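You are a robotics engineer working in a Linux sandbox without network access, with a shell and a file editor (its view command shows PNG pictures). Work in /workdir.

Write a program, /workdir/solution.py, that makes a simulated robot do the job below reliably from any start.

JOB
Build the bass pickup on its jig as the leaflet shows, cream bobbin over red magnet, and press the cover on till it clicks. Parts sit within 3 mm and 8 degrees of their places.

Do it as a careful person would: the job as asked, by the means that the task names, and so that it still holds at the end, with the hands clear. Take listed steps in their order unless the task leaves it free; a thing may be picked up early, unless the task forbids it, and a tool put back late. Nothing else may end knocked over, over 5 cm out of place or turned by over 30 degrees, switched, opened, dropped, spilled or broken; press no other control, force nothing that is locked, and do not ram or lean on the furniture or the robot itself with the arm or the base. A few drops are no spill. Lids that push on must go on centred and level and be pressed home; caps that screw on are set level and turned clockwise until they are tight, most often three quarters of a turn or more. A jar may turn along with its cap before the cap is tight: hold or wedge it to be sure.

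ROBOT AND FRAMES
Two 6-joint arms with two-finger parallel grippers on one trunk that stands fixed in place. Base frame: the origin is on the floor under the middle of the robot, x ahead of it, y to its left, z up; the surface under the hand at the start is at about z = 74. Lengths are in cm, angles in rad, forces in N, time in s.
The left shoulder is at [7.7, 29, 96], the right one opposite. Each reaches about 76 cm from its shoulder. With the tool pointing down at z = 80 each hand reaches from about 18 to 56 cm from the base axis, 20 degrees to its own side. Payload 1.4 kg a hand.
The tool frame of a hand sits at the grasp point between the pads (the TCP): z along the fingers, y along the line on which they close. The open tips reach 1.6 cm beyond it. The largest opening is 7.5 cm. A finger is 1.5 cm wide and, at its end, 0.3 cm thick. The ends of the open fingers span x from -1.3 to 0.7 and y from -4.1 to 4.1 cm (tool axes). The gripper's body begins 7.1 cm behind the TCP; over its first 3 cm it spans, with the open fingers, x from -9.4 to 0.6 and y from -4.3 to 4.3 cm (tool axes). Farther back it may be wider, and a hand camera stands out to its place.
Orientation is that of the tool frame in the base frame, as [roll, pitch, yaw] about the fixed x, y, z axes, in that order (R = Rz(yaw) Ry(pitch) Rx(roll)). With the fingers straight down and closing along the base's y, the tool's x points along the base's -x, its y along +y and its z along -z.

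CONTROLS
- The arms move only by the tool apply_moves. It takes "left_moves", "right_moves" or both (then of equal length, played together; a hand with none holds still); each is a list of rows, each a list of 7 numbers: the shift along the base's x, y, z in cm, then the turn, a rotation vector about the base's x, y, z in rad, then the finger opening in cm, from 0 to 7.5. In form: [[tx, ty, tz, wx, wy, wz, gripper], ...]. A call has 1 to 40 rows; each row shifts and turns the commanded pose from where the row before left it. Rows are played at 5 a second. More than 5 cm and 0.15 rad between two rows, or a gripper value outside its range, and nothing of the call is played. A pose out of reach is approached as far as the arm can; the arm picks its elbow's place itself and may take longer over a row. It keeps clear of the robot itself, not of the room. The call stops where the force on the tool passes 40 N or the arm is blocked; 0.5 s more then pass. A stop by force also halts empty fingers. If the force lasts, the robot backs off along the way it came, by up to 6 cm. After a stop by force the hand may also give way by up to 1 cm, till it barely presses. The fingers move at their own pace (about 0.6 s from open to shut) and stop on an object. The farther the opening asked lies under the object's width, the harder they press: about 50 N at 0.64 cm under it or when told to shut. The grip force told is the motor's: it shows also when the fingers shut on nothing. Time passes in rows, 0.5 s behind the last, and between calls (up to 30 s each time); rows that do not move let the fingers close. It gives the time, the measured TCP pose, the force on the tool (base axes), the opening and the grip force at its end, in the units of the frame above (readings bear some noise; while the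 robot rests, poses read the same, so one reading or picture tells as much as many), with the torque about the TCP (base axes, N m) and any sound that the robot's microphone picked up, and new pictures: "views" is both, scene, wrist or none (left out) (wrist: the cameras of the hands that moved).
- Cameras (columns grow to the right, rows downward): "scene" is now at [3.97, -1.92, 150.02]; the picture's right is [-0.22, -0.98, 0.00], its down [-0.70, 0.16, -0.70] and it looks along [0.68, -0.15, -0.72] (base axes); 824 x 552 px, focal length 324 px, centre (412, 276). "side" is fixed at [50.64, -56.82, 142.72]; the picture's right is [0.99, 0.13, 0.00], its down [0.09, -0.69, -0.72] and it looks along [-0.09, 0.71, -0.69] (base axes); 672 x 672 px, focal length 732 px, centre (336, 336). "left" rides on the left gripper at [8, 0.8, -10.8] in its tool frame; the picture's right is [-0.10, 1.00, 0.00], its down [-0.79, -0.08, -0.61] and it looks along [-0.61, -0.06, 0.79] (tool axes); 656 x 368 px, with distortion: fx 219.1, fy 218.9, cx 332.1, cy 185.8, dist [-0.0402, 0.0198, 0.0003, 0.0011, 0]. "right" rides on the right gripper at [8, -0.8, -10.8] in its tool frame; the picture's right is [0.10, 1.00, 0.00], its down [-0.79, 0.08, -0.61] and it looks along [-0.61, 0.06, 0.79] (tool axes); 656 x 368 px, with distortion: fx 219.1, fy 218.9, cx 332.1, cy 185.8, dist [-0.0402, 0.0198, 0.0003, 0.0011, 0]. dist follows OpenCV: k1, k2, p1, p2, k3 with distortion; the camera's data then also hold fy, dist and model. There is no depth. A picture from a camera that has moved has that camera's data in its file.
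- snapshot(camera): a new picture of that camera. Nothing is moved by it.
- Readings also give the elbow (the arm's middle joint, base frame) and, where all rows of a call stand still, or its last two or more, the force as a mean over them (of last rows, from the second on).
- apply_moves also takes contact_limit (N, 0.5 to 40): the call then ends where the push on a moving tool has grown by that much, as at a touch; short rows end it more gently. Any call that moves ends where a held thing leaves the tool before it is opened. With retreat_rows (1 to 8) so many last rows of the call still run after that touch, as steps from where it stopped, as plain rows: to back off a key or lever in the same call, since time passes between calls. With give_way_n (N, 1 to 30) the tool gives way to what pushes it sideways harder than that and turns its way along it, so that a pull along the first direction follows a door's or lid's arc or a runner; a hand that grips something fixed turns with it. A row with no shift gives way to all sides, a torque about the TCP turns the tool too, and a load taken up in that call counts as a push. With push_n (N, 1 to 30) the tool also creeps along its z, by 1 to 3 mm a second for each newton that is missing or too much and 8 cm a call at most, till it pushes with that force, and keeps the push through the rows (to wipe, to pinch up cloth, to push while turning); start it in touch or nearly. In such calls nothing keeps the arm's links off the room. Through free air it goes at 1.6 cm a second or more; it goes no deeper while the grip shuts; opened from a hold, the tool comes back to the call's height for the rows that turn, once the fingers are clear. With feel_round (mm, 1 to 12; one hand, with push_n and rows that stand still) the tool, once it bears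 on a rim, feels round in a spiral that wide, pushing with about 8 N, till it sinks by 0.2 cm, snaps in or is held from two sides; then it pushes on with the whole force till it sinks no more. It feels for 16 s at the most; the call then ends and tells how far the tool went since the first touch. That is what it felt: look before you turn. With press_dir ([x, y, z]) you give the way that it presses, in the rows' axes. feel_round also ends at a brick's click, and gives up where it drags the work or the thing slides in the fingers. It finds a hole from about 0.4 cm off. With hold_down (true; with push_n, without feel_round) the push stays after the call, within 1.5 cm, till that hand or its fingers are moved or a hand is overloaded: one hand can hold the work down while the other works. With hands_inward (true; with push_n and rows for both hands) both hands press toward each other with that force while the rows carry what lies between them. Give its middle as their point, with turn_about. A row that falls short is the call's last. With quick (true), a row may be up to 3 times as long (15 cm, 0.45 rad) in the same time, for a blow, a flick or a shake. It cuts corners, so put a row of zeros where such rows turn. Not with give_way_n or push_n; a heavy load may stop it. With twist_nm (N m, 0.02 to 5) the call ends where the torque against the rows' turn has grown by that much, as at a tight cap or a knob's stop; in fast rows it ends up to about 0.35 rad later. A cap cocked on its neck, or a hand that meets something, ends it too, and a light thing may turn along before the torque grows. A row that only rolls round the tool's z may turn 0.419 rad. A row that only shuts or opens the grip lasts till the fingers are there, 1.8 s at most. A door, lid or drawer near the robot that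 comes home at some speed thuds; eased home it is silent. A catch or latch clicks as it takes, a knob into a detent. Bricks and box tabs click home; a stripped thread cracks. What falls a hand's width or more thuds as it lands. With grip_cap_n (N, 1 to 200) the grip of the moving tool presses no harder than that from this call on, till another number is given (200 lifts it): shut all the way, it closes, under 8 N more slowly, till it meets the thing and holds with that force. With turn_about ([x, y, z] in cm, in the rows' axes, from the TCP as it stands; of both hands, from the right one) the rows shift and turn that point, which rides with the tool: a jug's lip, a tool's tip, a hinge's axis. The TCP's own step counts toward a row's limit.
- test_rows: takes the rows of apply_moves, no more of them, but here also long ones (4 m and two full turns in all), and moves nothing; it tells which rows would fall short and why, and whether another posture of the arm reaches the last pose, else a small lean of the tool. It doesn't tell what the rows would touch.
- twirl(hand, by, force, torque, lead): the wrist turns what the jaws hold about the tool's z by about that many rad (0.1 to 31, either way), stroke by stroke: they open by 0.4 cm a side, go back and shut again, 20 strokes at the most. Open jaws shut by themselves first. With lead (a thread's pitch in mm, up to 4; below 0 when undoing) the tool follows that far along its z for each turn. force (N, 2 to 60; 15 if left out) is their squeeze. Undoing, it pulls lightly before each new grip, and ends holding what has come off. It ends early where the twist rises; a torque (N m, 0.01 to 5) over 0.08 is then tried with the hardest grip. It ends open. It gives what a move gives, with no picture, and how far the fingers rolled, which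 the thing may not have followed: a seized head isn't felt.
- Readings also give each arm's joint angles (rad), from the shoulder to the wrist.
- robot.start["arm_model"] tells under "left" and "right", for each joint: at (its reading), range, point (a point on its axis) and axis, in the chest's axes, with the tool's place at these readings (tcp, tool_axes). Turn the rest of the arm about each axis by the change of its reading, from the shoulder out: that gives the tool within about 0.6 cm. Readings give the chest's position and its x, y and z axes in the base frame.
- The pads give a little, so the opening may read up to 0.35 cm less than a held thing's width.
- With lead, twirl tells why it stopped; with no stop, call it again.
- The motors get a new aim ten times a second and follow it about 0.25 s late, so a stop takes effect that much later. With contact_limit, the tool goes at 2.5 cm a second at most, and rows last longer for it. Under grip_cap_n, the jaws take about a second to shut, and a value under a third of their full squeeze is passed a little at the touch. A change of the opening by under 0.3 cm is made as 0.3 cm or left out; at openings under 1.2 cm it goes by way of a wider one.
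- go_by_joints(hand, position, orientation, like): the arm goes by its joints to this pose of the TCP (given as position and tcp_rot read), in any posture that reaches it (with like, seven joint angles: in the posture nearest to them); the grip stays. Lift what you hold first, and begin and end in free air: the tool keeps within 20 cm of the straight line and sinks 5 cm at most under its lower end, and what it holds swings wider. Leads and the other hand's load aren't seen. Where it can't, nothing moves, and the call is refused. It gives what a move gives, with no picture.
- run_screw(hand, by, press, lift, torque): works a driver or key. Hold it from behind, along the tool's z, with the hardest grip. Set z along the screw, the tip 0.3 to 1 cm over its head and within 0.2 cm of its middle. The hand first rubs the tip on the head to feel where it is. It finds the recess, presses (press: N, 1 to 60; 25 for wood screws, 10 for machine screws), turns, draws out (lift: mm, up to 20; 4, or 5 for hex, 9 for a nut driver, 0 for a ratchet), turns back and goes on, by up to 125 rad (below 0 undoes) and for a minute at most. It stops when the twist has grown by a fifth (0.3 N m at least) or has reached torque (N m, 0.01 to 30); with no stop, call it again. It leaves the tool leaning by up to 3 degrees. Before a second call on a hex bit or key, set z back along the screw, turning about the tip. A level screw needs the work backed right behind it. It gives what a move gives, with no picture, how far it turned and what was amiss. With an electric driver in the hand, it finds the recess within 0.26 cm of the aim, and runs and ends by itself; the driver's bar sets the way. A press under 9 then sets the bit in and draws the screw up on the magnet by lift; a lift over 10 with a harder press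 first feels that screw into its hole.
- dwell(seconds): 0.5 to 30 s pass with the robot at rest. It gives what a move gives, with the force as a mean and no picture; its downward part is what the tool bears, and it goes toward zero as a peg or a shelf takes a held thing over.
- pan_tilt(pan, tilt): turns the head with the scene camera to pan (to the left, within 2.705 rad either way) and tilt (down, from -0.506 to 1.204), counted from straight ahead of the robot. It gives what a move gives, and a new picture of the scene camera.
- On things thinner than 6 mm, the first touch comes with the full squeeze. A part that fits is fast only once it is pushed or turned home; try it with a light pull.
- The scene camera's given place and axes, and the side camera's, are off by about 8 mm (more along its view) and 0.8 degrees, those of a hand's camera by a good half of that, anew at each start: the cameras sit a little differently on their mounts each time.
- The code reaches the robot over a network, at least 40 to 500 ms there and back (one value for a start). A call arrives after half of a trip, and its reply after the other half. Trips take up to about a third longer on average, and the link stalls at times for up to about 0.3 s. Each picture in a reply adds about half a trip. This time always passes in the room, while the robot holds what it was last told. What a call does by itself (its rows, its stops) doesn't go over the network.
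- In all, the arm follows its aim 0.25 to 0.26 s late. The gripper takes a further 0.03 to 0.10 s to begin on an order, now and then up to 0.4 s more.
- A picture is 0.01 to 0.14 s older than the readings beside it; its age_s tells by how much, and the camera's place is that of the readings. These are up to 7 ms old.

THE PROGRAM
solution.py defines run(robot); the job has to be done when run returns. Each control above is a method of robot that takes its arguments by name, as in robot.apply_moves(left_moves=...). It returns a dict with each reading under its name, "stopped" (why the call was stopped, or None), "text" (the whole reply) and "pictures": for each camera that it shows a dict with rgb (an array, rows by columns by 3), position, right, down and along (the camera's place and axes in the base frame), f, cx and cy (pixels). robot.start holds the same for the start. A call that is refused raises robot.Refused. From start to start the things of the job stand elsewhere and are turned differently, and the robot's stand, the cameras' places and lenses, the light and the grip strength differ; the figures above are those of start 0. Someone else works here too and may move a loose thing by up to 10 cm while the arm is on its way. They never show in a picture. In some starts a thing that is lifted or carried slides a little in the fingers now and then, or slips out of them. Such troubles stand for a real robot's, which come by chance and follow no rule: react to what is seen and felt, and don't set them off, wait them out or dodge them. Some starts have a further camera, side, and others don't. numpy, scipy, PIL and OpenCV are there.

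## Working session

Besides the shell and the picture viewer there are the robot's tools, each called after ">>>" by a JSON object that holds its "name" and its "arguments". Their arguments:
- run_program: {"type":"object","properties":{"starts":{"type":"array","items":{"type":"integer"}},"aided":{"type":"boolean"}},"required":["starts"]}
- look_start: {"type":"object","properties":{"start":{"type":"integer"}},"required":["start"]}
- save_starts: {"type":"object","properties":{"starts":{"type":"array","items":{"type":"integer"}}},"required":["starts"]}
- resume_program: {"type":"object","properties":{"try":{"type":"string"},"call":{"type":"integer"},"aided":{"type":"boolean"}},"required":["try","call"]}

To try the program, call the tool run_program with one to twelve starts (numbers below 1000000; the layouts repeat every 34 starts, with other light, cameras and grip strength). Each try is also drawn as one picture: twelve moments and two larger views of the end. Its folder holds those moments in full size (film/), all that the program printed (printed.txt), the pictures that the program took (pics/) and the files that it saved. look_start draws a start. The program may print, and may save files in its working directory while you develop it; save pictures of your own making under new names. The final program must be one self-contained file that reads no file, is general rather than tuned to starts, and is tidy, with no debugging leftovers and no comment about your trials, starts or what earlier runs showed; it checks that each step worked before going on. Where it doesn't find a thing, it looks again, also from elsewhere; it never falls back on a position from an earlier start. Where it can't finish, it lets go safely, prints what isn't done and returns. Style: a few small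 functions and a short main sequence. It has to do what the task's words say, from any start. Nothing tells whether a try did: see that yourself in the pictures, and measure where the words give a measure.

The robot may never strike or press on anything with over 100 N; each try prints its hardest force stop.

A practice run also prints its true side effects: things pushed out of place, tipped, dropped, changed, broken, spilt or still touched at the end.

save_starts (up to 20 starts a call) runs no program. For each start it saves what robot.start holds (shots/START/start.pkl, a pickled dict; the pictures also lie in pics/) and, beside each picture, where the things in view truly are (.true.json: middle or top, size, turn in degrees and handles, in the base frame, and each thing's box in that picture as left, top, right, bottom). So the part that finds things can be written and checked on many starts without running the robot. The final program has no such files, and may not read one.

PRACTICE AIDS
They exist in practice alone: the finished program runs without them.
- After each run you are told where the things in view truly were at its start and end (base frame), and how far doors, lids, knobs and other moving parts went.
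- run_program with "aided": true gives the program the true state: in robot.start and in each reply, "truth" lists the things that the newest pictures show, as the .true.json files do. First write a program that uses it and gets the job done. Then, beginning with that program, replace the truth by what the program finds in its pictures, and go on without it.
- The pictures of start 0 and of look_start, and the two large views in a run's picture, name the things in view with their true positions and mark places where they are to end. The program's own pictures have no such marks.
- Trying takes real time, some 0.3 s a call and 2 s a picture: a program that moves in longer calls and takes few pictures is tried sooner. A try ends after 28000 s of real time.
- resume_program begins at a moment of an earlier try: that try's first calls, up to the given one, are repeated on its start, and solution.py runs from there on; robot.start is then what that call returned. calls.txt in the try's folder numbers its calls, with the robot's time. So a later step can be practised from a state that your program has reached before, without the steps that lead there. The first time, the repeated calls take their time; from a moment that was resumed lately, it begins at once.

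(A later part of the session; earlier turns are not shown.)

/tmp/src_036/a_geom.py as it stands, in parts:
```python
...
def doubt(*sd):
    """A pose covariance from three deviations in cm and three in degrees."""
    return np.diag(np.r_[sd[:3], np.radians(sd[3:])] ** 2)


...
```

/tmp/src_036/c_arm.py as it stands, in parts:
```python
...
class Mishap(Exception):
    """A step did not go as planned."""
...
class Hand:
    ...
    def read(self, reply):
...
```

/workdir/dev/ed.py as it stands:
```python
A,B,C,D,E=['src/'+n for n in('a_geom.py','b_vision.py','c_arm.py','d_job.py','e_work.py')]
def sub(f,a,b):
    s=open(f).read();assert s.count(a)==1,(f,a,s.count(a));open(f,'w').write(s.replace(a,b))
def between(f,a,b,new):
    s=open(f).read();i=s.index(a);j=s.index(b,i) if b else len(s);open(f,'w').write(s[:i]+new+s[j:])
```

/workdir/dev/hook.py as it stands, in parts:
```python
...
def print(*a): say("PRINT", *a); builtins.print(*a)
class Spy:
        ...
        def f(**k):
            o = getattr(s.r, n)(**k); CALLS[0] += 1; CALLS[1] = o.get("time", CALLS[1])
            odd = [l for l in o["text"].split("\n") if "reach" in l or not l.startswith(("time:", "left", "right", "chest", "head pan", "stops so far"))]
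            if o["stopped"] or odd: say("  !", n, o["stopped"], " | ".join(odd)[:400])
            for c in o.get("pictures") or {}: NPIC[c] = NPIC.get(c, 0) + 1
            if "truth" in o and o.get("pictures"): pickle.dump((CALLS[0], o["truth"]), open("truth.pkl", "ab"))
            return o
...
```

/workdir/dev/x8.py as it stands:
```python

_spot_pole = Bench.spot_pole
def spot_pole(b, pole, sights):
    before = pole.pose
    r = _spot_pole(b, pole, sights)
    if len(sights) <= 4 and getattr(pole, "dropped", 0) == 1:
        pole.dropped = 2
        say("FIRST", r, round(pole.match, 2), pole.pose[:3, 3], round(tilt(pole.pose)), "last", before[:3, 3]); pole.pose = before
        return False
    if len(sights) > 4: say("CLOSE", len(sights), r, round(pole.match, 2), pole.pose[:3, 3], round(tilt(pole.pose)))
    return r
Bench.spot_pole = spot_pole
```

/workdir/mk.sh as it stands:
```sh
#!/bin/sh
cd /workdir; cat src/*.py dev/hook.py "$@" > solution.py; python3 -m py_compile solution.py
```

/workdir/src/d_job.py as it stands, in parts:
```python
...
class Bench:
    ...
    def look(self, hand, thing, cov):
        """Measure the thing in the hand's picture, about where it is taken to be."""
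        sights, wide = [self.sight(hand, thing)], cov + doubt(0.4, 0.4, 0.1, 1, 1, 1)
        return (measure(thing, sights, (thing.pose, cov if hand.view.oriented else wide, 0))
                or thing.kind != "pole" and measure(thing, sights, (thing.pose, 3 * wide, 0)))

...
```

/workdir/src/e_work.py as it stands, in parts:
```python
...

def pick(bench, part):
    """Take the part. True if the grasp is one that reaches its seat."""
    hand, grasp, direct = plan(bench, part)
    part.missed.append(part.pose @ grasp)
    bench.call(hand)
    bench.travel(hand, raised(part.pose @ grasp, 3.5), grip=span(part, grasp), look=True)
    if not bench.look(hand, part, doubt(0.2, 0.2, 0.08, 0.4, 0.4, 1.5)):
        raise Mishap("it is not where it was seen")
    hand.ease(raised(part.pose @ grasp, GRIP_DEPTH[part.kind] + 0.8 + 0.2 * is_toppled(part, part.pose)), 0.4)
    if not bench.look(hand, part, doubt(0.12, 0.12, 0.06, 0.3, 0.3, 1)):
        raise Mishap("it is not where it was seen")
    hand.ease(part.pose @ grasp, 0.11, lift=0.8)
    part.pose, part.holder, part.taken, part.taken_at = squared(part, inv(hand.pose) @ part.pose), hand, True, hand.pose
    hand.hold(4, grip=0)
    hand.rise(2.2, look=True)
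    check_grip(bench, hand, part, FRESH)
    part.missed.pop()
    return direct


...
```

>>> {"name": "run_program", "arguments": {"starts": [212,213,214,215]}}

```text
start 212: the program ran to its end; ended at 2105 s after 685 calls; force stops 0; side effects: none; picture: runs/044_start212/film.png
truly, at the start (base frame, cm): brass base plate middle [44.0, 14.2, 76.0], turned -90.0 degrees; red bar magnet middle [50.9, 14.2, 75.2], turned -90.0 degrees; cream bobbin middle [39.4, 1.7, 74.6], turned -83.0 degrees; blue bar magnet middle [55.1, 14.2, 75.2], turned -90.0 degrees; black bobbin middle [44.2, -8.2, 74.6], turned -96.0 degrees; pole piece middle [48.6, -14.1, 75.5], turned -90.0 degrees; pole piece middle [48.6, -17.9, 75.5], turned -90.0 degrees; pole piece middle [52.2, -14.1, 75.5], turned -90.0 degrees; pole piece middle [52.2, -17.9, 75.5], turned -90.0 degrees; pole piece middle [55.8, -14.1, 75.5], turned -90.0 degrees; pole piece middle [55.8, -17.9, 75.5], turned -90.0 degrees; pole piece middle [59.4, -14.1, 75.5], turned -90.0 degrees; pole piece middle [59.4, -17.9, 75.5], turned -90.0 degrees; bass pickup cover middle [61.1, 15.2, 75.0], turned -69.0 degrees; thumb nut middle [42.1, 27.9, 89.7], turned -90.0 degrees; rectifier valve middle [42.1, 32.0, 82.6], turned -90.0 degrees
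truly, at the end (base frame, cm): brass base plate middle [53.5, -1.0, 76.8], turned -90.0 degrees; red bar magnet middle [52.4, -1.1, 76.5], turned 90.0 degrees; cream bobbin middle [52.3, -1.1, 77.4], turned -90.0 degrees; blue bar magnet middle [54.6, -1.1, 76.5], turned -91.0 degrees; black bobbin middle [54.6, -1.1, 77.4], turned -90.0 degrees; pole piece middle [54.5, -0.1, 77.7], turned -90.0 degrees; pole piece middle [54.6, 1.9, 77.7], turned -90.0 degrees; pole piece middle [54.6, -4.0, 77.7], turned -92.0 degrees; pole piece middle [54.5, -2.0, 77.7], turned 169.0 degrees; pole piece middle [52.3, -0.1, 77.7], turned -90.0 degrees; pole piece middle [52.3, 1.9, 77.7], turned -93.0 degrees; pole piece middle [55.5, -6.8, 76.5], turned -110.0 degrees; pole piece middle [52.3, -2.1, 77.7], turned -148.0 degrees; bass pickup cover middle [61.1, 15.2, 75.0], turned -69.0 degrees; thumb nut middle [42.1, 27.9, 89.7], turned -90.0 degrees; valve cage middle [42.1, 38.0, 86.0], turned -90.0 degrees
truly, parts that move: amplifier tone knob turns from -135 (shut) to 135 (open) degrees: -135 at the start, -135 to -135 on the way, -135 at the end
pole: injected: the held thing left the tool; trying again
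pole: injected: the held thing left the tool; trying again
pole: injected: the held thing left the tool; trying again
pole: injected: the held thing left the tool; trying again
pole: it is not where it was seen; trying again
pole: it is not where it was seen; trying again
pole: it is not where it was seen; trying again
pole: it is not where it was seen; trying again
pole: it is not where it was seen; trying again
pole: it is not where it was seen; trying again
pole: it is not where it was seen; trying again
pole: it is not where it was seen; trying again
pole: it is not where it was seen; trying again
pole: it is not where it was seen; trying again
pole: it is not where it was seen; trying again
pole: it is not where it was seen; trying again
pole: it is not where it was seen; trying again
pole: it is not where it was seen; trying again
pole: it is not where it was seen; trying again
pole: it is not where it was seen; trying again
pole: it is not where it was seen; trying again
pole: it is not where it was seen; trying again
pole: it is not where it was seen; trying again
Not done: the pole does not go into its place. Not in place: pole, cover

start 213: the program ran to its end; ended at 1411 s after 515 calls; force stops 0; side effects: none; picture: runs/044_start213/film.png
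truly, at the start (base frame, cm): brass base plate middle [44.0, 14.2, 76.0], turned -90.0 degrees; red bar magnet middle [49.2, 13.7, 74.3], turned -94.0 degrees; cream bobbin middle [38.7, 1.7, 74.6], turned -96.0 degrees; blue bar magnet middle [57.1, 11.9, 74.3], turned -91.0 degrees; black bobbin middle [45.5, -8.8, 74.6], turned -90.0 degrees; pole piece middle [48.6, -14.1, 75.5], turned -90.0 degrees; pole piece middle [48.6, -17.9, 75.5], turned -90.0 degrees; pole piece middle [52.2, -14.1, 75.5], turned -90.0 degrees; pole piece middle [52.2, -17.9, 75.5], turned -90.0 degrees; pole piece middle [55.8, -14.1, 75.5], turned -92.0 degrees; pole piece middle [55.8, -17.9, 75.5], turned -90.0 degrees; pole piece middle [59.4, -14.1, 75.5], turned -90.0 degrees; pole piece middle [59.4, -17.9, 75.5], turned -90.0 degrees; bass pickup cover middle [62.8, 14.1, 75.0], turned -85.0 degrees; thumb nut middle [42.1, 48.1, 89.7], turned -90.0 degrees; valve cage middle [42.1, 38.0, 86.0], turned -90.0 degrees
truly, at the end (base frame, cm): brass base plate middle [53.5, -1.0, 76.8], turned -90.0 degrees; red bar magnet middle [52.4, -1.1, 76.5], turned 90.0 degrees; cream bobbin middle [52.4, -1.0, 77.4], turned -90.0 degrees; blue bar magnet middle [54.6, -1.0, 76.5], turned -90.0 degrees; black bobbin middle [54.6, -1.0, 77.4], turned -89.0 degrees; pole piece middle [54.6, 0.0, 77.7], turned -90.0 degrees; pole piece middle [54.6, 2.0, 77.7], turned -91.0 degrees; pole piece middle [54.6, -3.9, 77.7], turned -89.0 degrees; pole piece middle [54.6, -1.9, 77.7], turned -90.0 degrees; pole piece middle [52.4, 0.0, 77.7], turned -92.0 degrees; pole piece middle [52.4, 1.9, 77.7], turned -90.0 degrees; pole piece middle [52.4, -3.9, 77.7], turned -14.0 degrees; pole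 piece middle [52.4, -2.0, 77.7], turned -87.0 degrees; bass pickup cover middle [53.5, -1.0, 77.3], turned -89.0 degrees; thumb nut middle [42.1, 27.9, 89.7], turned -90.0 degrees; valve cage middle [42.1, 38.0, 86.0], turned -90.0 degrees
truly, parts that move: amplifier tone knob turns from -135 (shut) to 135 (open) degrees: -135 at the start, -135 to -135 on the way, -135 at the end
pole: injected: the held thing left the tool; trying again
pole: injected: the held thing left the tool; trying again
pole: injected: the held thing left the tool; trying again
The pickup is built and its cover has clicked.

start 214: the program ran to its end; ended at 1055 s after 430 calls; force stops 0; side effects: none; picture: runs/044_start214/film.png
truly, at the start (base frame, cm): brass base plate middle [44.0, 14.2, 76.0], turned -90.0 degrees; red bar magnet middle [49.6, 16.1, 74.3], turned -88.0 degrees; cream bobbin middle [39.9, 0.6, 74.6], turned -104.0 degrees; blue bar magnet middle [56.8, 18.1, 74.3], turned -99.0 degrees; black bobbin middle [43.8, -12.7, 74.6], turned -98.0 degrees; pole piece middle [48.6, -14.1, 75.5], turned -90.0 degrees; pole piece middle [48.6, -17.9, 75.5], turned -90.0 degrees; pole piece middle [52.2, -14.1, 75.5], turned -90.0 degrees; pole piece middle [52.2, -17.9, 75.5], turned -90.0 degrees; pole piece middle [55.8, -14.1, 75.5], turned -90.0 degrees; pole piece middle [55.8, -17.9, 75.5], turned -90.0 degrees; pole piece middle [59.4, -14.1, 75.5], turned -90.0 degrees; pole piece middle [59.4, -17.9, 75.5], turned -90.0 degrees; bass pickup cover middle [62.1, 8.1, 75.0], turned -86.0 degrees; thumb nut middle [42.1, 27.9, 89.7], turned -90.0 degrees; flannel middle [35.5, -53.4, 76.0], its own corners [[31.9, -41.4, 74.2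], [35.3, -52.5, 74.1], [46.6, -61.9, 75.8], [30.9, -51.9, 74.2]], 24% lying open
truly, at the end (base frame, cm): brass base plate middle [53.5, -1.0, 76.8], turned -90.0 degrees; red bar magnet middle [52.3, -1.1, 76.5], turned 90.0 degrees; cream bobbin middle [52.3, -1.0, 77.4], turned -90.0 degrees; blue bar magnet middle [54.6, -1.1, 76.5], turned 90.0 degrees; black bobbin middle [54.5, -1.0, 77.4], turned -90.0 degrees; pole piece middle [54.6, -0.1, 77.7], turned -95.0 degrees; pole piece middle [54.6, 1.9, 77.7], turned -93.0 degrees; pole piece middle [54.5, -4.0, 77.7], turned -93.0 degrees; pole piece middle [54.6, -2.0, 77.7], turned -93.0 degrees; pole piece middle [52.4, -0.1, 77.7], turned -93.0 degrees; pole piece middle [52.4, 1.9, 77.7], turned -94.0 degrees; pole piece middle [52.3, -4.0, 77.7], turned -93.0 degrees; pole piece middle [52.3, -2.0, 77.7], turned -94.0 degrees; bass pickup cover middle [53.5, -1.0, 77.3], turned -90.0 degrees; thumb nut middle [42.1, 27.9, 89.7], turned -90.0 degrees; valve cage middle [42.1, 38.0, 86.0], turned -90.0 degrees
truly, parts that move: amplifier tone knob turns from -135 (shut) to 135 (open) degrees: -135 at the start, -135 to -135 on the way, -135 at the end
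pole: injected: the held thing left the tool; trying again
The pickup is built and its cover has clicked.

start 215: the program ran to its end; ended at 1296 s after 504 calls; force stops 0; side effects: none; picture: runs/044_start215/film.png
truly, at the start (base frame, cm): brass base plate middle [44.0, 14.2, 76.0], turned -90.0 degrees; red bar magnet middle [49.4, 12.1, 74.3], turned -96.0 degrees; cream bobbin middle [40.7, 1.9, 74.6], turned -89.0 degrees; blue bar magnet middle [56.6, 18.9, 74.3], turned -81.0 degrees; black bobbin middle [38.0, -10.1, 74.6], turned -112.0 degrees; pole piece middle [48.6, -14.1, 75.5], turned -90.0 degrees; pole piece middle [48.6, -17.9, 75.5], turned -90.0 degrees; pole piece middle [52.2, -14.1, 75.5], turned -90.0 degrees; pole piece middle [52.2, -17.9, 75.5], turned -90.0 degrees; pole piece middle [55.8, -14.1, 75.5], turned -90.0 degrees; pole piece middle [55.8, -17.9, 75.5], turned -90.0 degrees; pole piece middle [59.4, -14.1, 75.5], turned -90.0 degrees; pole piece middle [59.4, -17.9, 75.5], turned -90.0 degrees; bass pickup cover middle [63.5, 4.3, 75.0], turned -79.0 degrees; thumb nut middle [42.1, 27.9, 89.7], turned -90.0 degrees; flannel middle [35.5, -53.4, 76.0], its own corners [[31.9, -41.4, 74.2], [35.3, -52.5, 74.1], [46.6, -61.9, 75.8], [30.9, -51.9, 74.2]], 24% lying open
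truly, at the end (base frame, cm): brass base plate middle [53.5, -1.0, 76.8], turned -90.0 degrees; red bar magnet middle [52.3, -1.1, 76.5], turned -90.0 degrees; cream bobbin middle [52.4, -1.0, 77.4], turned -90.0 degrees; blue bar magnet middle [54.6, -1.0, 76.5], turned -90.0 degrees; black bobbin middle [54.5, -1.0, 77.4], turned -90.0 degrees; pole piece middle [54.6, -0.1, 77.7], turned -91.0 degrees; pole piece middle [54.6, 1.9, 77.7], turned -90.0 degrees; pole piece middle [54.5, -4.0, 77.7], turned -90.0 degrees; pole piece middle [54.5, -2.0, 77.7], turned -91.0 degrees; pole piece middle [52.4, -0.1, 77.7], turned -90.0 degrees; pole piece middle [52.4, 1.9, 77.7], turned -90.0 degrees; pole piece middle [52.4, -4.0, 77.7], turned -90.0 degrees; pole piece middle [52.4, -2.0, 77.7], turned -170.0 degrees; bass pickup cover middle [53.5, -1.0, 77.3], turned -90.0 degrees; thumb nut middle [42.1, 27.9, 89.7], turned -90.0 degrees; valve cage middle [42.1, 38.0, 86.0], turned -90.0 degrees
truly, parts that move: amplifier tone knob turns from -135 (shut) to 135 (open) degrees: -135 at the start, -135 to -135 on the way, -135 at the end
pole: injected: the held thing left the tool; trying again
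pole: injected: the held thing left the tool; trying again
The pickup is built and its cover has clicked.
```

```bash
cd /workdir && grep -E "FIRST|CLOSE|DROPPED" runs/044_start*/trace.txt | cut -c10-160; n=$(grep -n DROPPED runs/044_start212/trace.txt | tail -1 | cut -d: -f1); sed -n "$n,$((n+42))p" runs/044_start212/trace.txt | cut -c1-190; grep -E "press" runs/044_start21[345]/trace.txt | cut -c10-120
```

```text
start212/trace.txt:[226 655s] DROPPED pole 1 0.0
start212/trace.txt:[232 671s] FIRST True 0.53 [57.06 -3.81 78.52] 88 last [56.49 -2.04 74.9 ]
start212/trace.txt:[236 682s] CLOSE 5 True 0.58 [57.08 -3.79 78.51] 87
start212/trace.txt:[340 996s] DROPPED pole 9 0.0
start212/trace.txt:[346 1011s] FIRST True 0.47 [55.37  1.84 78.93] 0 last [54.91  1.86 74.9 ]
start212/trace.txt:[350 1022s] CLOSE 5 True 0.5 [55.36  1.84 78.93] 0
start212/trace.txt:[411 1196s] DROPPED pole 4 0.0
start212/trace.txt:[419 1215s] FIRST True 0.48 [ 61.38 -18.44  75.52] 89 last [ 61.93 -18.19  74.9 ]
start212/trace.txt:[423 1225s] CLOSE 5 True 0.46 [ 61.36 -18.47  75.56] 89
start212/trace.txt:[472 1366s] DROPPED pole 6 0.0
start212/trace.txt:[478 1381s] FIRST True 0.42 [58.11 -6.98 76.42] 90 last [54.68 -4.1  74.9 ]
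start212/trace.txt:[482 1391s] CLOSE 5 True 0.37 [58.13 -6.93 76.45] 90
start213/trace.txt:[263 739s] DROPPED pole 5 0.0
start213/trace.txt:[271 757s] FIRST True 0.56 [56.71 -3.23 78.95] 0 last [55.98 -3.87 74.9 ]
start213/trace.txt:[275 767s] CLOSE 5 True 0.53 [56.71 -3.24 78.95] 0
start213/trace.txt:[360 998s] DROPPED pole 2 0.0
start213/trace.txt:[368 1016s] FIRST True 0.58 [54.08 -1.84 77.72] 1 last [53.5  -2.14 74.9 ]
start213/trace.txt:[372 1026s] CLOSE 5 True 0.56 [54.08 -1.83 77.72] 1
start213/trace.txt:[380 1048s] DROPPED pole 7 0.0
start213/trace.txt:[386 1062s] FIRST True 0.5 [53.53 -3.24 78.58] 89 last [53.9  -3.73 74.9 ]
start213/trace.txt:[390 1072s] CLOSE 5 True 0.52 [53.56 -3.27 78.58] 89
start214/trace.txt:[340 850s] DROPPED pole 1 0.0
start214/trace.txt:[346 863s] FIRST True 0.54 [ 61.41 -13.39  75.44] 1 last [ 60.07 -11.26  74.9 ]
start214/trace.txt:[350 871s] CLOSE 5 True 0.58 [ 61.4  -13.38  75.43] 1
start215/trace.txt:[305 804s] DROPPED pole 3 0.0
start215/trace.txt:[311 818s] FIRST True 0.45 [52.75  1.86 78.91] 0 last [52.29  1.37 74.9 ]
start215/trace.txt:[315 827s] CLOSE 5 True 0.49 [52.75  1.86 78.92] 0
start215/trace.txt:[373 976s] DROPPED pole 6 0.0
start215/trace.txt:[381 993s] FIRST True 0.48 [ 58.55 -18.86  75.53] 89 last [ 59.41 -18.53  74.9 ]
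start215/trace.txt:[385 1002s] CLOSE 5 True 0.46 [ 58.56 -18.86  75.53] 89
[472 1366s] DROPPED pole 6 0.0
[472 1366s] PRINT pole: injected: the held thing left the tool; trying again
[478 1381s]   r pole 0.19#0 [0.65/657 dh 0.07] d 0.00/0.0 OFF[ -0.27   0.05  -2.85   0.     0.   -25.2 ]
[478 1381s]   r pole 0.42#10(0.19)  d 4.73/162.4 at[58.11 -6.98 76.42] -19 90
[478 1381s] FIRST True 0.42 [58.11 -6.98 76.42] 90 last [54.68 -4.1  74.9 ]
[482 1391s]   r pole 0.20#0 [0.63/649 dh 0.20] d 0.00/0.0 OFF[ -0.27   0.05  -2.85   0.     0.   -25.2 ]
[482 1391s]   r pole 0.37#10(0.20)  d 4.72/164.3 at[58.13 -6.93 76.45] -16 90
[482 1391s] CLOSE 5 True 0.37 [58.13 -6.93 76.45] 90
[482 1391s] plan pole left False tilt 43 yaw -64 at [0.27 0.   0.  ] q [ 32.  66.  55.  22.  68. -28.]
[485 1406s]   l pole 0.00#0 [0.57/379 dh 0.21] d 0.00/0.0 at[58.13 -6.93 76.45] -16 90
[485 1406s] pick MISHAP it is not where it was seen
[485 1406s] PRINT pole: it is not where it was seen; trying again
[493 1429s]   r pole 0.19#0 [0.64/659 dh 0.07] d 0.00/0.0 at[58.13 -6.93 76.45] -16 90
[493 1429s]   r pole 0.41#11(0.19)  d 0.01/0.7 at[58.12 -6.93 76.44] -24 90
[493 1429s] plan pole left False tilt 43 yaw -65 at [0.27 0.   0.  ] q [ 32.  67.  54.  23.  67. -29.]
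[496 1444s]   l pole 0.00#0 [0.57/369 dh 0.11] d 0.00/0.0 at[58.12 -6.93 76.44] -24 90
[496 1444s] pick MISHAP it is not where it was seen
[496 1444s] PRINT pole: it is not where it was seen; trying again
[504 1467s]   r pole 0.19#0 [0.65/657 dh 0.07] d 0.00/0.0 at[58.12 -6.93 76.44] -24 90
[504 1467s]   r pole 0.45#11(0.19)  d 0.02/0.5 at[58.12 -6.94 76.44] 161 90
[504 1467s] plan pole left False tilt 42 yaw -64 at [0.27 0.   0.  ] q [ 32.  67.  54.  23.  68. -29.]
[507 1482s]   l pole 0.00#0 [0.57/385 dh 0.12] d 0.00/0.0 at[58.12 -6.94 76.44] 161 90
[507 1482s] pick MISHAP it is not where it was seen
[507 1482s] PRINT pole: it is not where it was seen; trying again
[515 1505s]   r pole 0.20#0 [0.65/657 dh 0.04] d 0.00/0.0 at[58.12 -6.94 76.44] 161 90
[515 1505s]   r pole 0.43#11(0.20)  d 0.02/1.4 at[58.12 -6.94 76.42] 155 89
[515 1505s] plan pole left False tilt 44 yaw -66 at [0.27 0.   0.  ] q [ 31.  66.  56.  21.  66. -29.]
[518 1520s]   l pole 0.00#0 [0.57/390 dh 0.03] d 0.00/0.0 at[58.12 -6.94 76.42] 155 89
[518 1520s] pick MISHAP it is not where it was seen
[518 1520s] PRINT pole: it is not where it was seen; trying again
[526 1543s]   r pole 0.20#0 [0.66/657 dh 0.06] d 0.00/0.0 at[58.12 -6.94 76.42] 155 89
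[526 1543s]   r pole 0.43#3(0.19)  d 0.01/176.7 at[58.11 -6.94 76.42] -28 89
[526 1543s] plan pole left False tilt 41 yaw -62 at [0.27 0.   0.  ] q [ 32.  67.  53.  24.  71. -27.]
[529 1558s]   l pole 0.00#0 [0.60/360 dh 0.04] d 0.00/0.0 at[58.11 -6.94 76.42] -28 89
[529 1558s] pick MISHAP it is not where it was seen
[529 1558s] PRINT pole: it is not where it was seen; trying again
[537 1580s]   r pole 0.21#0 [0.65/658 dh 0.05] d 0.00/0.0 at[58.11 -6.94 76.42] -28 89
[537 1580s]   r pole 0.45#3(0.21)  d 0.04/0.8 at[58.11 -6.95 76.45] -27 88
[537 1580s] plan pole left False tilt 42 yaw -62 at [0.27 0.   0.  ] q [ 32.  66.  55.  22.  71. -27.]
[540 1596s]   l pole 0.00#0 [0.59/382 dh 0.03] d 0.00/0.0 at[58.11 -6.95 76.45] -27 88
[540 1596s] pick MISHAP it is not where it was seen
[540 1596s] PRINT pole: it is not where it was seen; trying again
[548 1619s]   r pole 0.20#0 [0.66/657 dh 0.04] d 0.00/0.0 at[58.11 -6.95 76.45] -27 88
start213/trace.txt:[493 1369s] press cover (False, ('l', 8.2, 3.1))
start213/trace.txt:[499 1382s] press cover (False, ('l', 4.0, 3.5))
start213/trace.txt:[513 1404s] press cover (True, ('l', 21.6, 10.3))
start214/trace.txt:[405 1009s] press cover (False, ('l', 5.2, 3.1))
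start214/trace.txt:[414 1030s] press cover (False, ('l', 5.6, 3.5))
start214/trace.txt:[428 1049s] press cover (True, ('l', 20.6, 10.3))
start215/trace.txt:[481 1254s] press cover (False, ('l', 5.1, 3.0))
start215/trace.txt:[488 1269s] press cover (False, ('l', 4.2, 3.6))
start215/trace.txt:[502 1290s] press cover (True, ('l', 21.3, 10.4))
```

```bash
cd /workdir && python3 - <<'EOF'
from PIL import Image
import os
fs=sorted(f for f in os.listdir('runs/044_start212/pics') if f.endswith('png') and 472<=int(f[:3])<=486)
print(fs)
ims=[Image.open(f'runs/044_start212/pics/{n}') for n in fs[:6]]
W=Image.new('RGB',(656*2,368*3))
for i,im in enumerate(ims): W.paste(im,(656*(i%2),368*(i//2)))
W.save('m0.png')
EOF
tail -12 runs/044_start212/trace.txt | cut -c1-150; grep -E "plan pole" runs/044_start212/trace.txt | tail -20 | cut -c1-100
```

```text
['474_right.png', '476_right.png', '478_right.png', '480_right.png', '481_right.png', '483_right.png', '486_right.png']
[672 2059s]   l pole 0.00#0 [0.58/369 dh 0.06] d 0.00/0.0 at[58.09 -6.94 76.44] 153 90
[672 2059s] pick MISHAP it is not where it was seen
[672 2059s] PRINT pole: it is not where it was seen; trying again
[680 2081s]   r pole 0.18#0 [0.65/657 dh 0.05] d 0.00/0.0 at[58.09 -6.94 76.44] 153 90
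[680 2081s]   r pole 0.42#11(0.18)  d 0.05/180.0 at[58.12 -6.93 76.41] -22 90
[680 2081s] plan pole left False tilt 43 yaw -64 at [0.27 0.   0.  ] q [ 32.  66.  55.  22.  68. -28.]
[683 2098s]   l pole 0.00#0 [0.58/361 dh 0.02] d 0.00/0.0 at[58.12 -6.93 76.41] -22 90
[683 2098s] pick MISHAP it is not where it was seen
[683 2098s] PRINT pole: it is not where it was seen; trying again
[683 2098s] install MISHAP the pole does not go into its place
[683 2098s] PRINT Not done: the pole does not go into its place. Not in place: pole, cover
[685 2104s] END cpu 177 pics {'left': 43, 'right': 253, 'scene': 1}
[464 1343s] plan pole right True tilt 30 yaw 25 at [0.   0.   0.35] q [16. 57. 70. 23. 86. -6.]
[482 1391s] plan pole left False tilt 43 yaw -64 at [0.27 0.   0.  ] q [ 32.  66.  55.  22.  68. -28
[493 1429s] plan pole left False tilt 43 yaw -65 at [0.27 0.   0.  ] q [ 32.  67.  54.  23.  67. -29
[504 1467s] plan pole left False tilt 42 yaw -64 at [0.27 0.   0.  ] q [ 32.  67.  54.  23.  68. -29
[515 1505s] plan pole left False tilt 44 yaw -66 at [0.27 0.   0.  ] q [ 31.  66.  56.  21.  66. -29
[526 1543s] plan pole left False tilt 41 yaw -62 at [0.27 0.   0.  ] q [ 32.  67.  53.  24.  71. -27
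[537 1580s] plan pole left False tilt 42 yaw -62 at [0.27 0.   0.  ] q [ 32.  66.  55.  22.  71. -27
[548 1619s] plan pole left False tilt 43 yaw -62 at [0.27 0.   0.  ] q [ 32.  66.  57.  20.  69. -27
[559 1657s] plan pole left False tilt 43 yaw -64 at [0.27 0.   0.  ] q [ 32.  66.  56.  22.  68. -28
[570 1695s] plan pole left False tilt 43 yaw -63 at [0.27 0.   0.  ] q [ 32.  66.  55.  22.  69. -27
[581 1733s] plan pole left False tilt 43 yaw -64 at [0.27 0.   0.  ] q [ 32.  67.  55.  22.  68. -29
[592 1772s] plan pole left False tilt 42 yaw -64 at [0.27 0.   0.  ] q [ 32.  67.  54.  23.  68. -28
[603 1810s] plan pole left False tilt 43 yaw -64 at [0.27 0.   0.  ] q [ 32.  66.  57.  21.  68. -29
[614 1849s] plan pole left False tilt 41 yaw -64 at [0.27 0.   0.  ] q [ 32.  67.  53.  25.  70. -28
[625 1887s] plan pole left False tilt 43 yaw -63 at [0.27 0.   0.  ] q [ 32.  66.  56.  21.  69. -27
[636 1926s] plan pole left False tilt 44 yaw -65 at [0.27 0.   0.  ] q [ 31.  66.  57.  20.  66. -28
[647 1965s] plan pole left False tilt 43 yaw -64 at [0.27 0.   0.  ] q [ 32.  66.  57.  20.  68. -28
[658 2004s] plan pole left False tilt 43 yaw -64 at [0.27 0.   0.  ] q [ 32.  66.  56.  21.  68. -28
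[669 2043s] plan pole left False tilt 42 yaw -64 at [0.27 0.   0.  ] q [ 32.  67.  55.  23.  68. -28
[680 2081s] plan pole left False tilt 43 yaw -64 at [0.27 0.   0.  ] q [ 32.  66.  55.  22.  68. -28
```

View /workdir/m0.png

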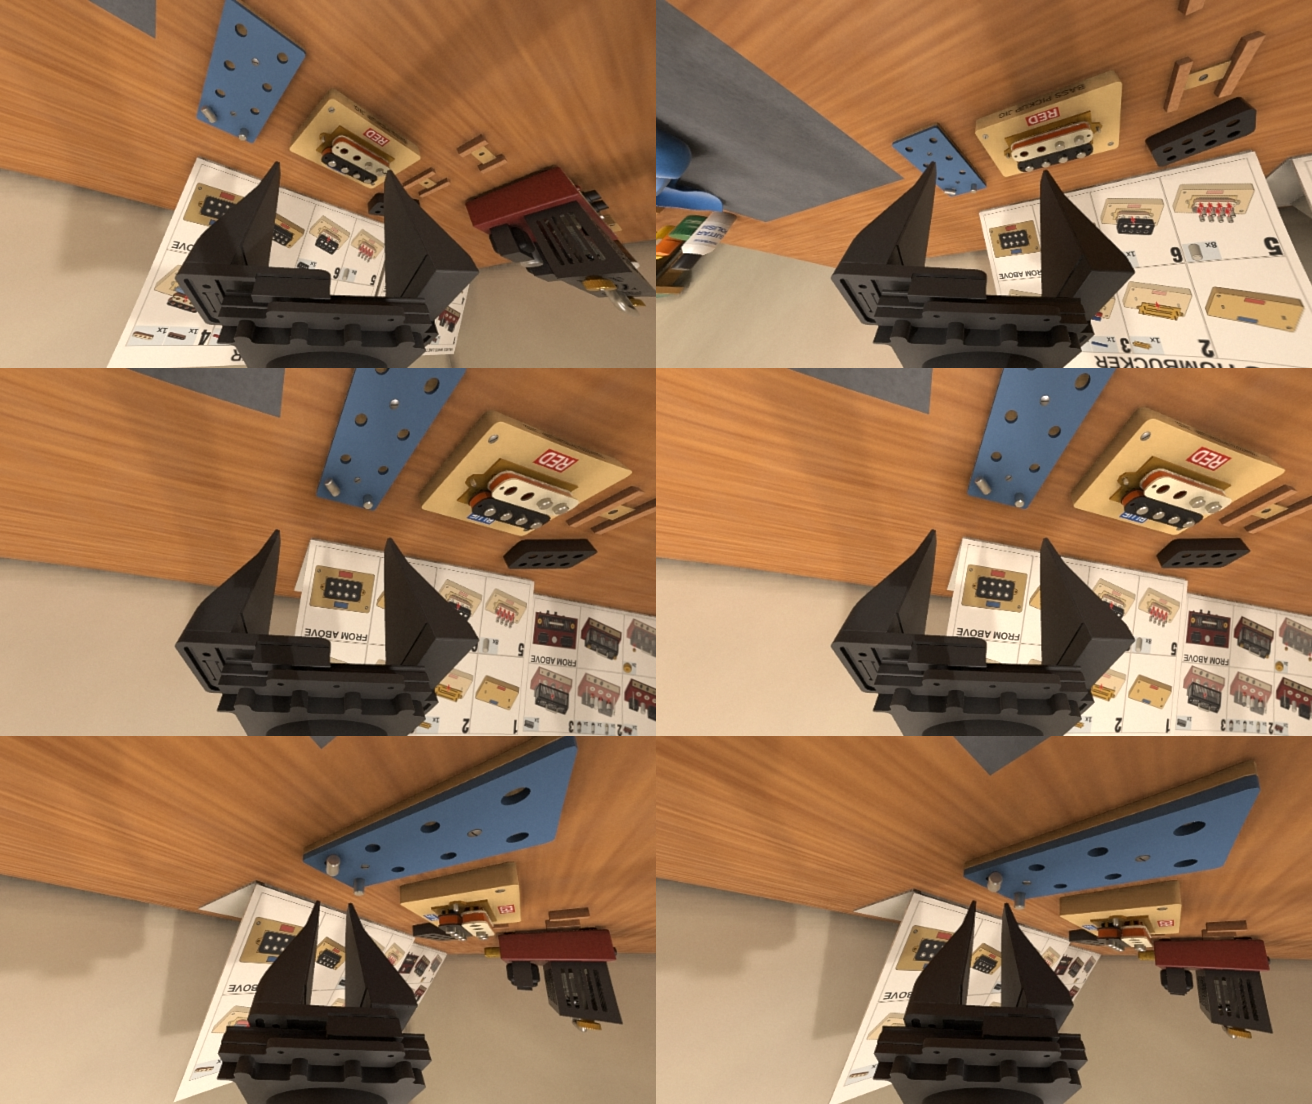

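```bash
cd /workdir && python3 - <<'EOF'
from PIL import Image
import os
fs=sorted(f for f in os.listdir('runs/044_start212/pics') if f.endswith('png'))
print(fs[-6:])
ims=[Image.open(f'runs/044_start212/pics/{n}') for n in fs[-4:]]
W=Image.new('RGB',(656*2,368*2))
for i,im in enumerate(ims): W.paste(im,(656*(i%2),368*(i//2)))
W.save('m0.png')
EOF
sed -n '/^SIZES/,$p' src/a_geom.py
```

```text
['736_right.png', '739_left.png', '743_right.png', '745_right.png', '747_right.png', '750_left.png']
SIZES = dict(jig=(15, 9.6, 2.0), tray=(14, 7, 1.15), rest=(3.5, 2.0, 0.3), plate=(9.3, 5.0, 0.25),
             magnet=(7.2, 1.2, 0.6), bobbin=(8.6, 2.1, 1.2), cover=(9.15, 4.83, 2.1), pole=(0.95, 0.95, 1.8))
BOXES = dict(plate=[block(9.3, 5, -0.125, 0.125), block(8.1, 2.5, 0, 1.5)],
             rest=[block(0.95, 5.9, -0.15, 0.75, x=x) for x in (2.2, -2.2)],
             stand=[block(1, 3.4, -1.3, -0.15, x=x) for x in (3, -3)],
             amplifier=[block(14.2, 32, 0, 5.8, x=-7.1), block(6, 28, 0, 11.8, x=-3.5),
                        block(7, 29.4, 0, 17.5, x=-10.2)])
EDGES = dict(
    jig=[outline(15, 9.6, 1, 0.5, pitch=0.5)]
    + [e for s in (1, -1) for e in (outline(3.4, 1.29, 1, y=3.72 * s), arc(-6.6 * s, 3.6 * s, 1, 0.35, 8),
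                                    rod(5.2 * s, 0, 1.1, 1.8, 0.195, 3))],
    tray=[outline(14, 7, 0.575, 0.4, pitch=0.5)],
    rest=[line((x, -2.9, 0.75), (x, 2.9, 0.75), 14) for x in (2.68, 1.72, -1.72, -2.68)]
    + [line((-1.7, y, 0.15), (1.7, y, 0.15), 8) for y in (1, -1)],
    plate=[plate_edges()],
    magnet=[bar_edges(np.array([7.16, 1.165, 0.57]), (14, 8, 3))],
    bobbin=[outline(8.6, 2.11, 0.6, 0.85), outline(8.6, 2.11, 0.48, 0.85, face=-UP)]
    + [arc(x, 0, 0.6, 0.485, 12) for x in POLE_X] + [arc(x, 0, 0.6, 0.17, 6) for x in (3.9, -3.9)],
    cover=[outline(9.15, 4.83, 1.05, 0.77), outline(9.15, 4.83, -1.05, 0.77, face=-UP)]
    + [arc(x, y, 1.05, 0.527, 10) for x, y in product(POLE_X, (1.1, -1.1))],
    pole=[rod(0, 0, -0.85, 0.85, 0.475, 6), arc(0, 0, 0.895, 0.445, 18), arc(0, 0, -0.88, 0.455, 16, face=-UP)])
```

View /workdir/m0.png

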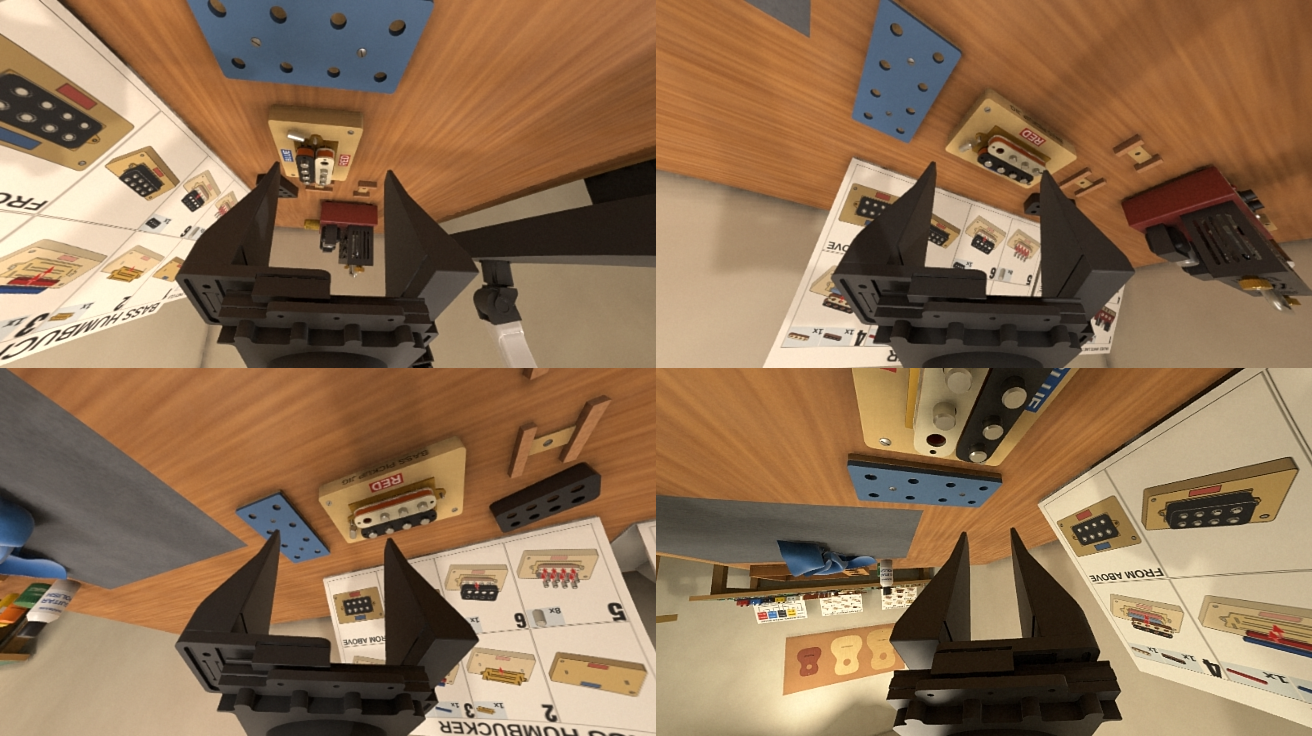

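```bash
cd /workdir && cat > /tmp/edit3.py <<'EOF'
exec(open('dev/ed.py').read())
sub(E, '''def pick(bench, part):''', '''def confirm(bench, hand, part, cov):
    """Measure the part anew. It may be hidden from this hand, all or in part, if it is found there again and again."""
    if not bench.look(hand, part, cov) and part.match > 0 and len(part.missed) < 5:
        raise Mishap("it is not where it was seen")


def pick(bench, part):''')
sub(E, '''    if not bench.look(hand, part, doubt(0.2, 0.2, 0.08, 0.4, 0.4, 1.5)):
        raise Mishap("it is not where it was seen")
''', '''    confirm(bench, hand, part, doubt(0.2, 0.2, 0.08, 0.4, 0.4, 1.5))
''')
sub(E, '''    if not bench.look(hand, part, doubt(0.12, 0.12, 0.06, 0.3, 0.3, 1)):
        raise Mishap("it is not where it was seen")
''', '''    confirm(bench, hand, part, doubt(0.12, 0.12, 0.06, 0.3, 0.3, 1))
''')
EOF
python3 /tmp/edit3.py; grep -n "missed\|\.match" src/*.py | cut -c1-170
```

```text
src/b_vision.py:24:        self.pose, self.holder, self.match = np.eye(4), None, 0.0
src/b_vision.py:28:        self.taken_at, self.missed = None, []  # the poses of the tool at the last grasp, and at those that have failed
src/b_vision.py:242:    scores = [found.match * (found.seen / most) ** power - option[2] for found, option in zip(fits, options)]
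src/b_vision.py:244:    thing.match, shows = best.match, best.match > FAINT.get(thing.kind, 0.33)
src/d_job.py:120:            thing.pose, thing.match = find(view, view.pose, thing, AHEAD + thing.size[2] / 2 * UP, 28, hulls)
src/d_job.py:137:                part.pose, part.match = find(view, view.pose, part, AHEAD + rise * UP, 28, hulls)
src/d_job.py:168:            hand.view.oriented = found.match > 0.45 and found.seen >= enough
src/d_job.py:180:        best = max(fits, key=lambda found: found.match * found.seen)
src/d_job.py:181:        if best.match > 0.6:
src/d_job.py:183:        return best.match > 0.6
src/d_job.py:262:        if not options or not measure(part, sights, *options) or doubtful and part.match < 0.5:
src/d_job.py:309:        if options and measure(pole, sights, *options) and pole.match > enough:
src/e_work.py:9:ON_TOP = dict(pole=1.22, bobbin=0.76)  # the height over its seat of a part that has missed its hole or studs
src/e_work.py:62:        cost += 0.7 * sum(norm(gap(tool, missed) * (1, 1, 1, 5, 5, 5)) < 1 for missed in part.missed)
src/e_work.py:143:    usual, before, sights = part.match, part.pose, [bench.sight(hand, part)]
src/e_work.py:147:    if plain and part.match < 0.7 * usual:
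src/e_work.py:162:    if not bench.look(hand, part, cov) and part.match > 0 and len(part.missed) < 5:
src/e_work.py:169:    part.missed.append(part.pose @ grasp)
src/e_work.py:180:    part.missed.pop()
src/e_work.py:234:    """How far aside to hover after a landing that has missed."""
src/e_work.py:355:            if min(bench.jig.match, bench.tray.match) > 0.25 and bench.calibrate(right) and bench.measure_tray(right):
```

```bash
cd /workdir && echo 'SEED, DROP = 5, dict(pole=0.45)' > dev/cfg.py && ./mk.sh dev/cfg.py dev/drop.py dev/x8.py
```

```text
(no output)
```

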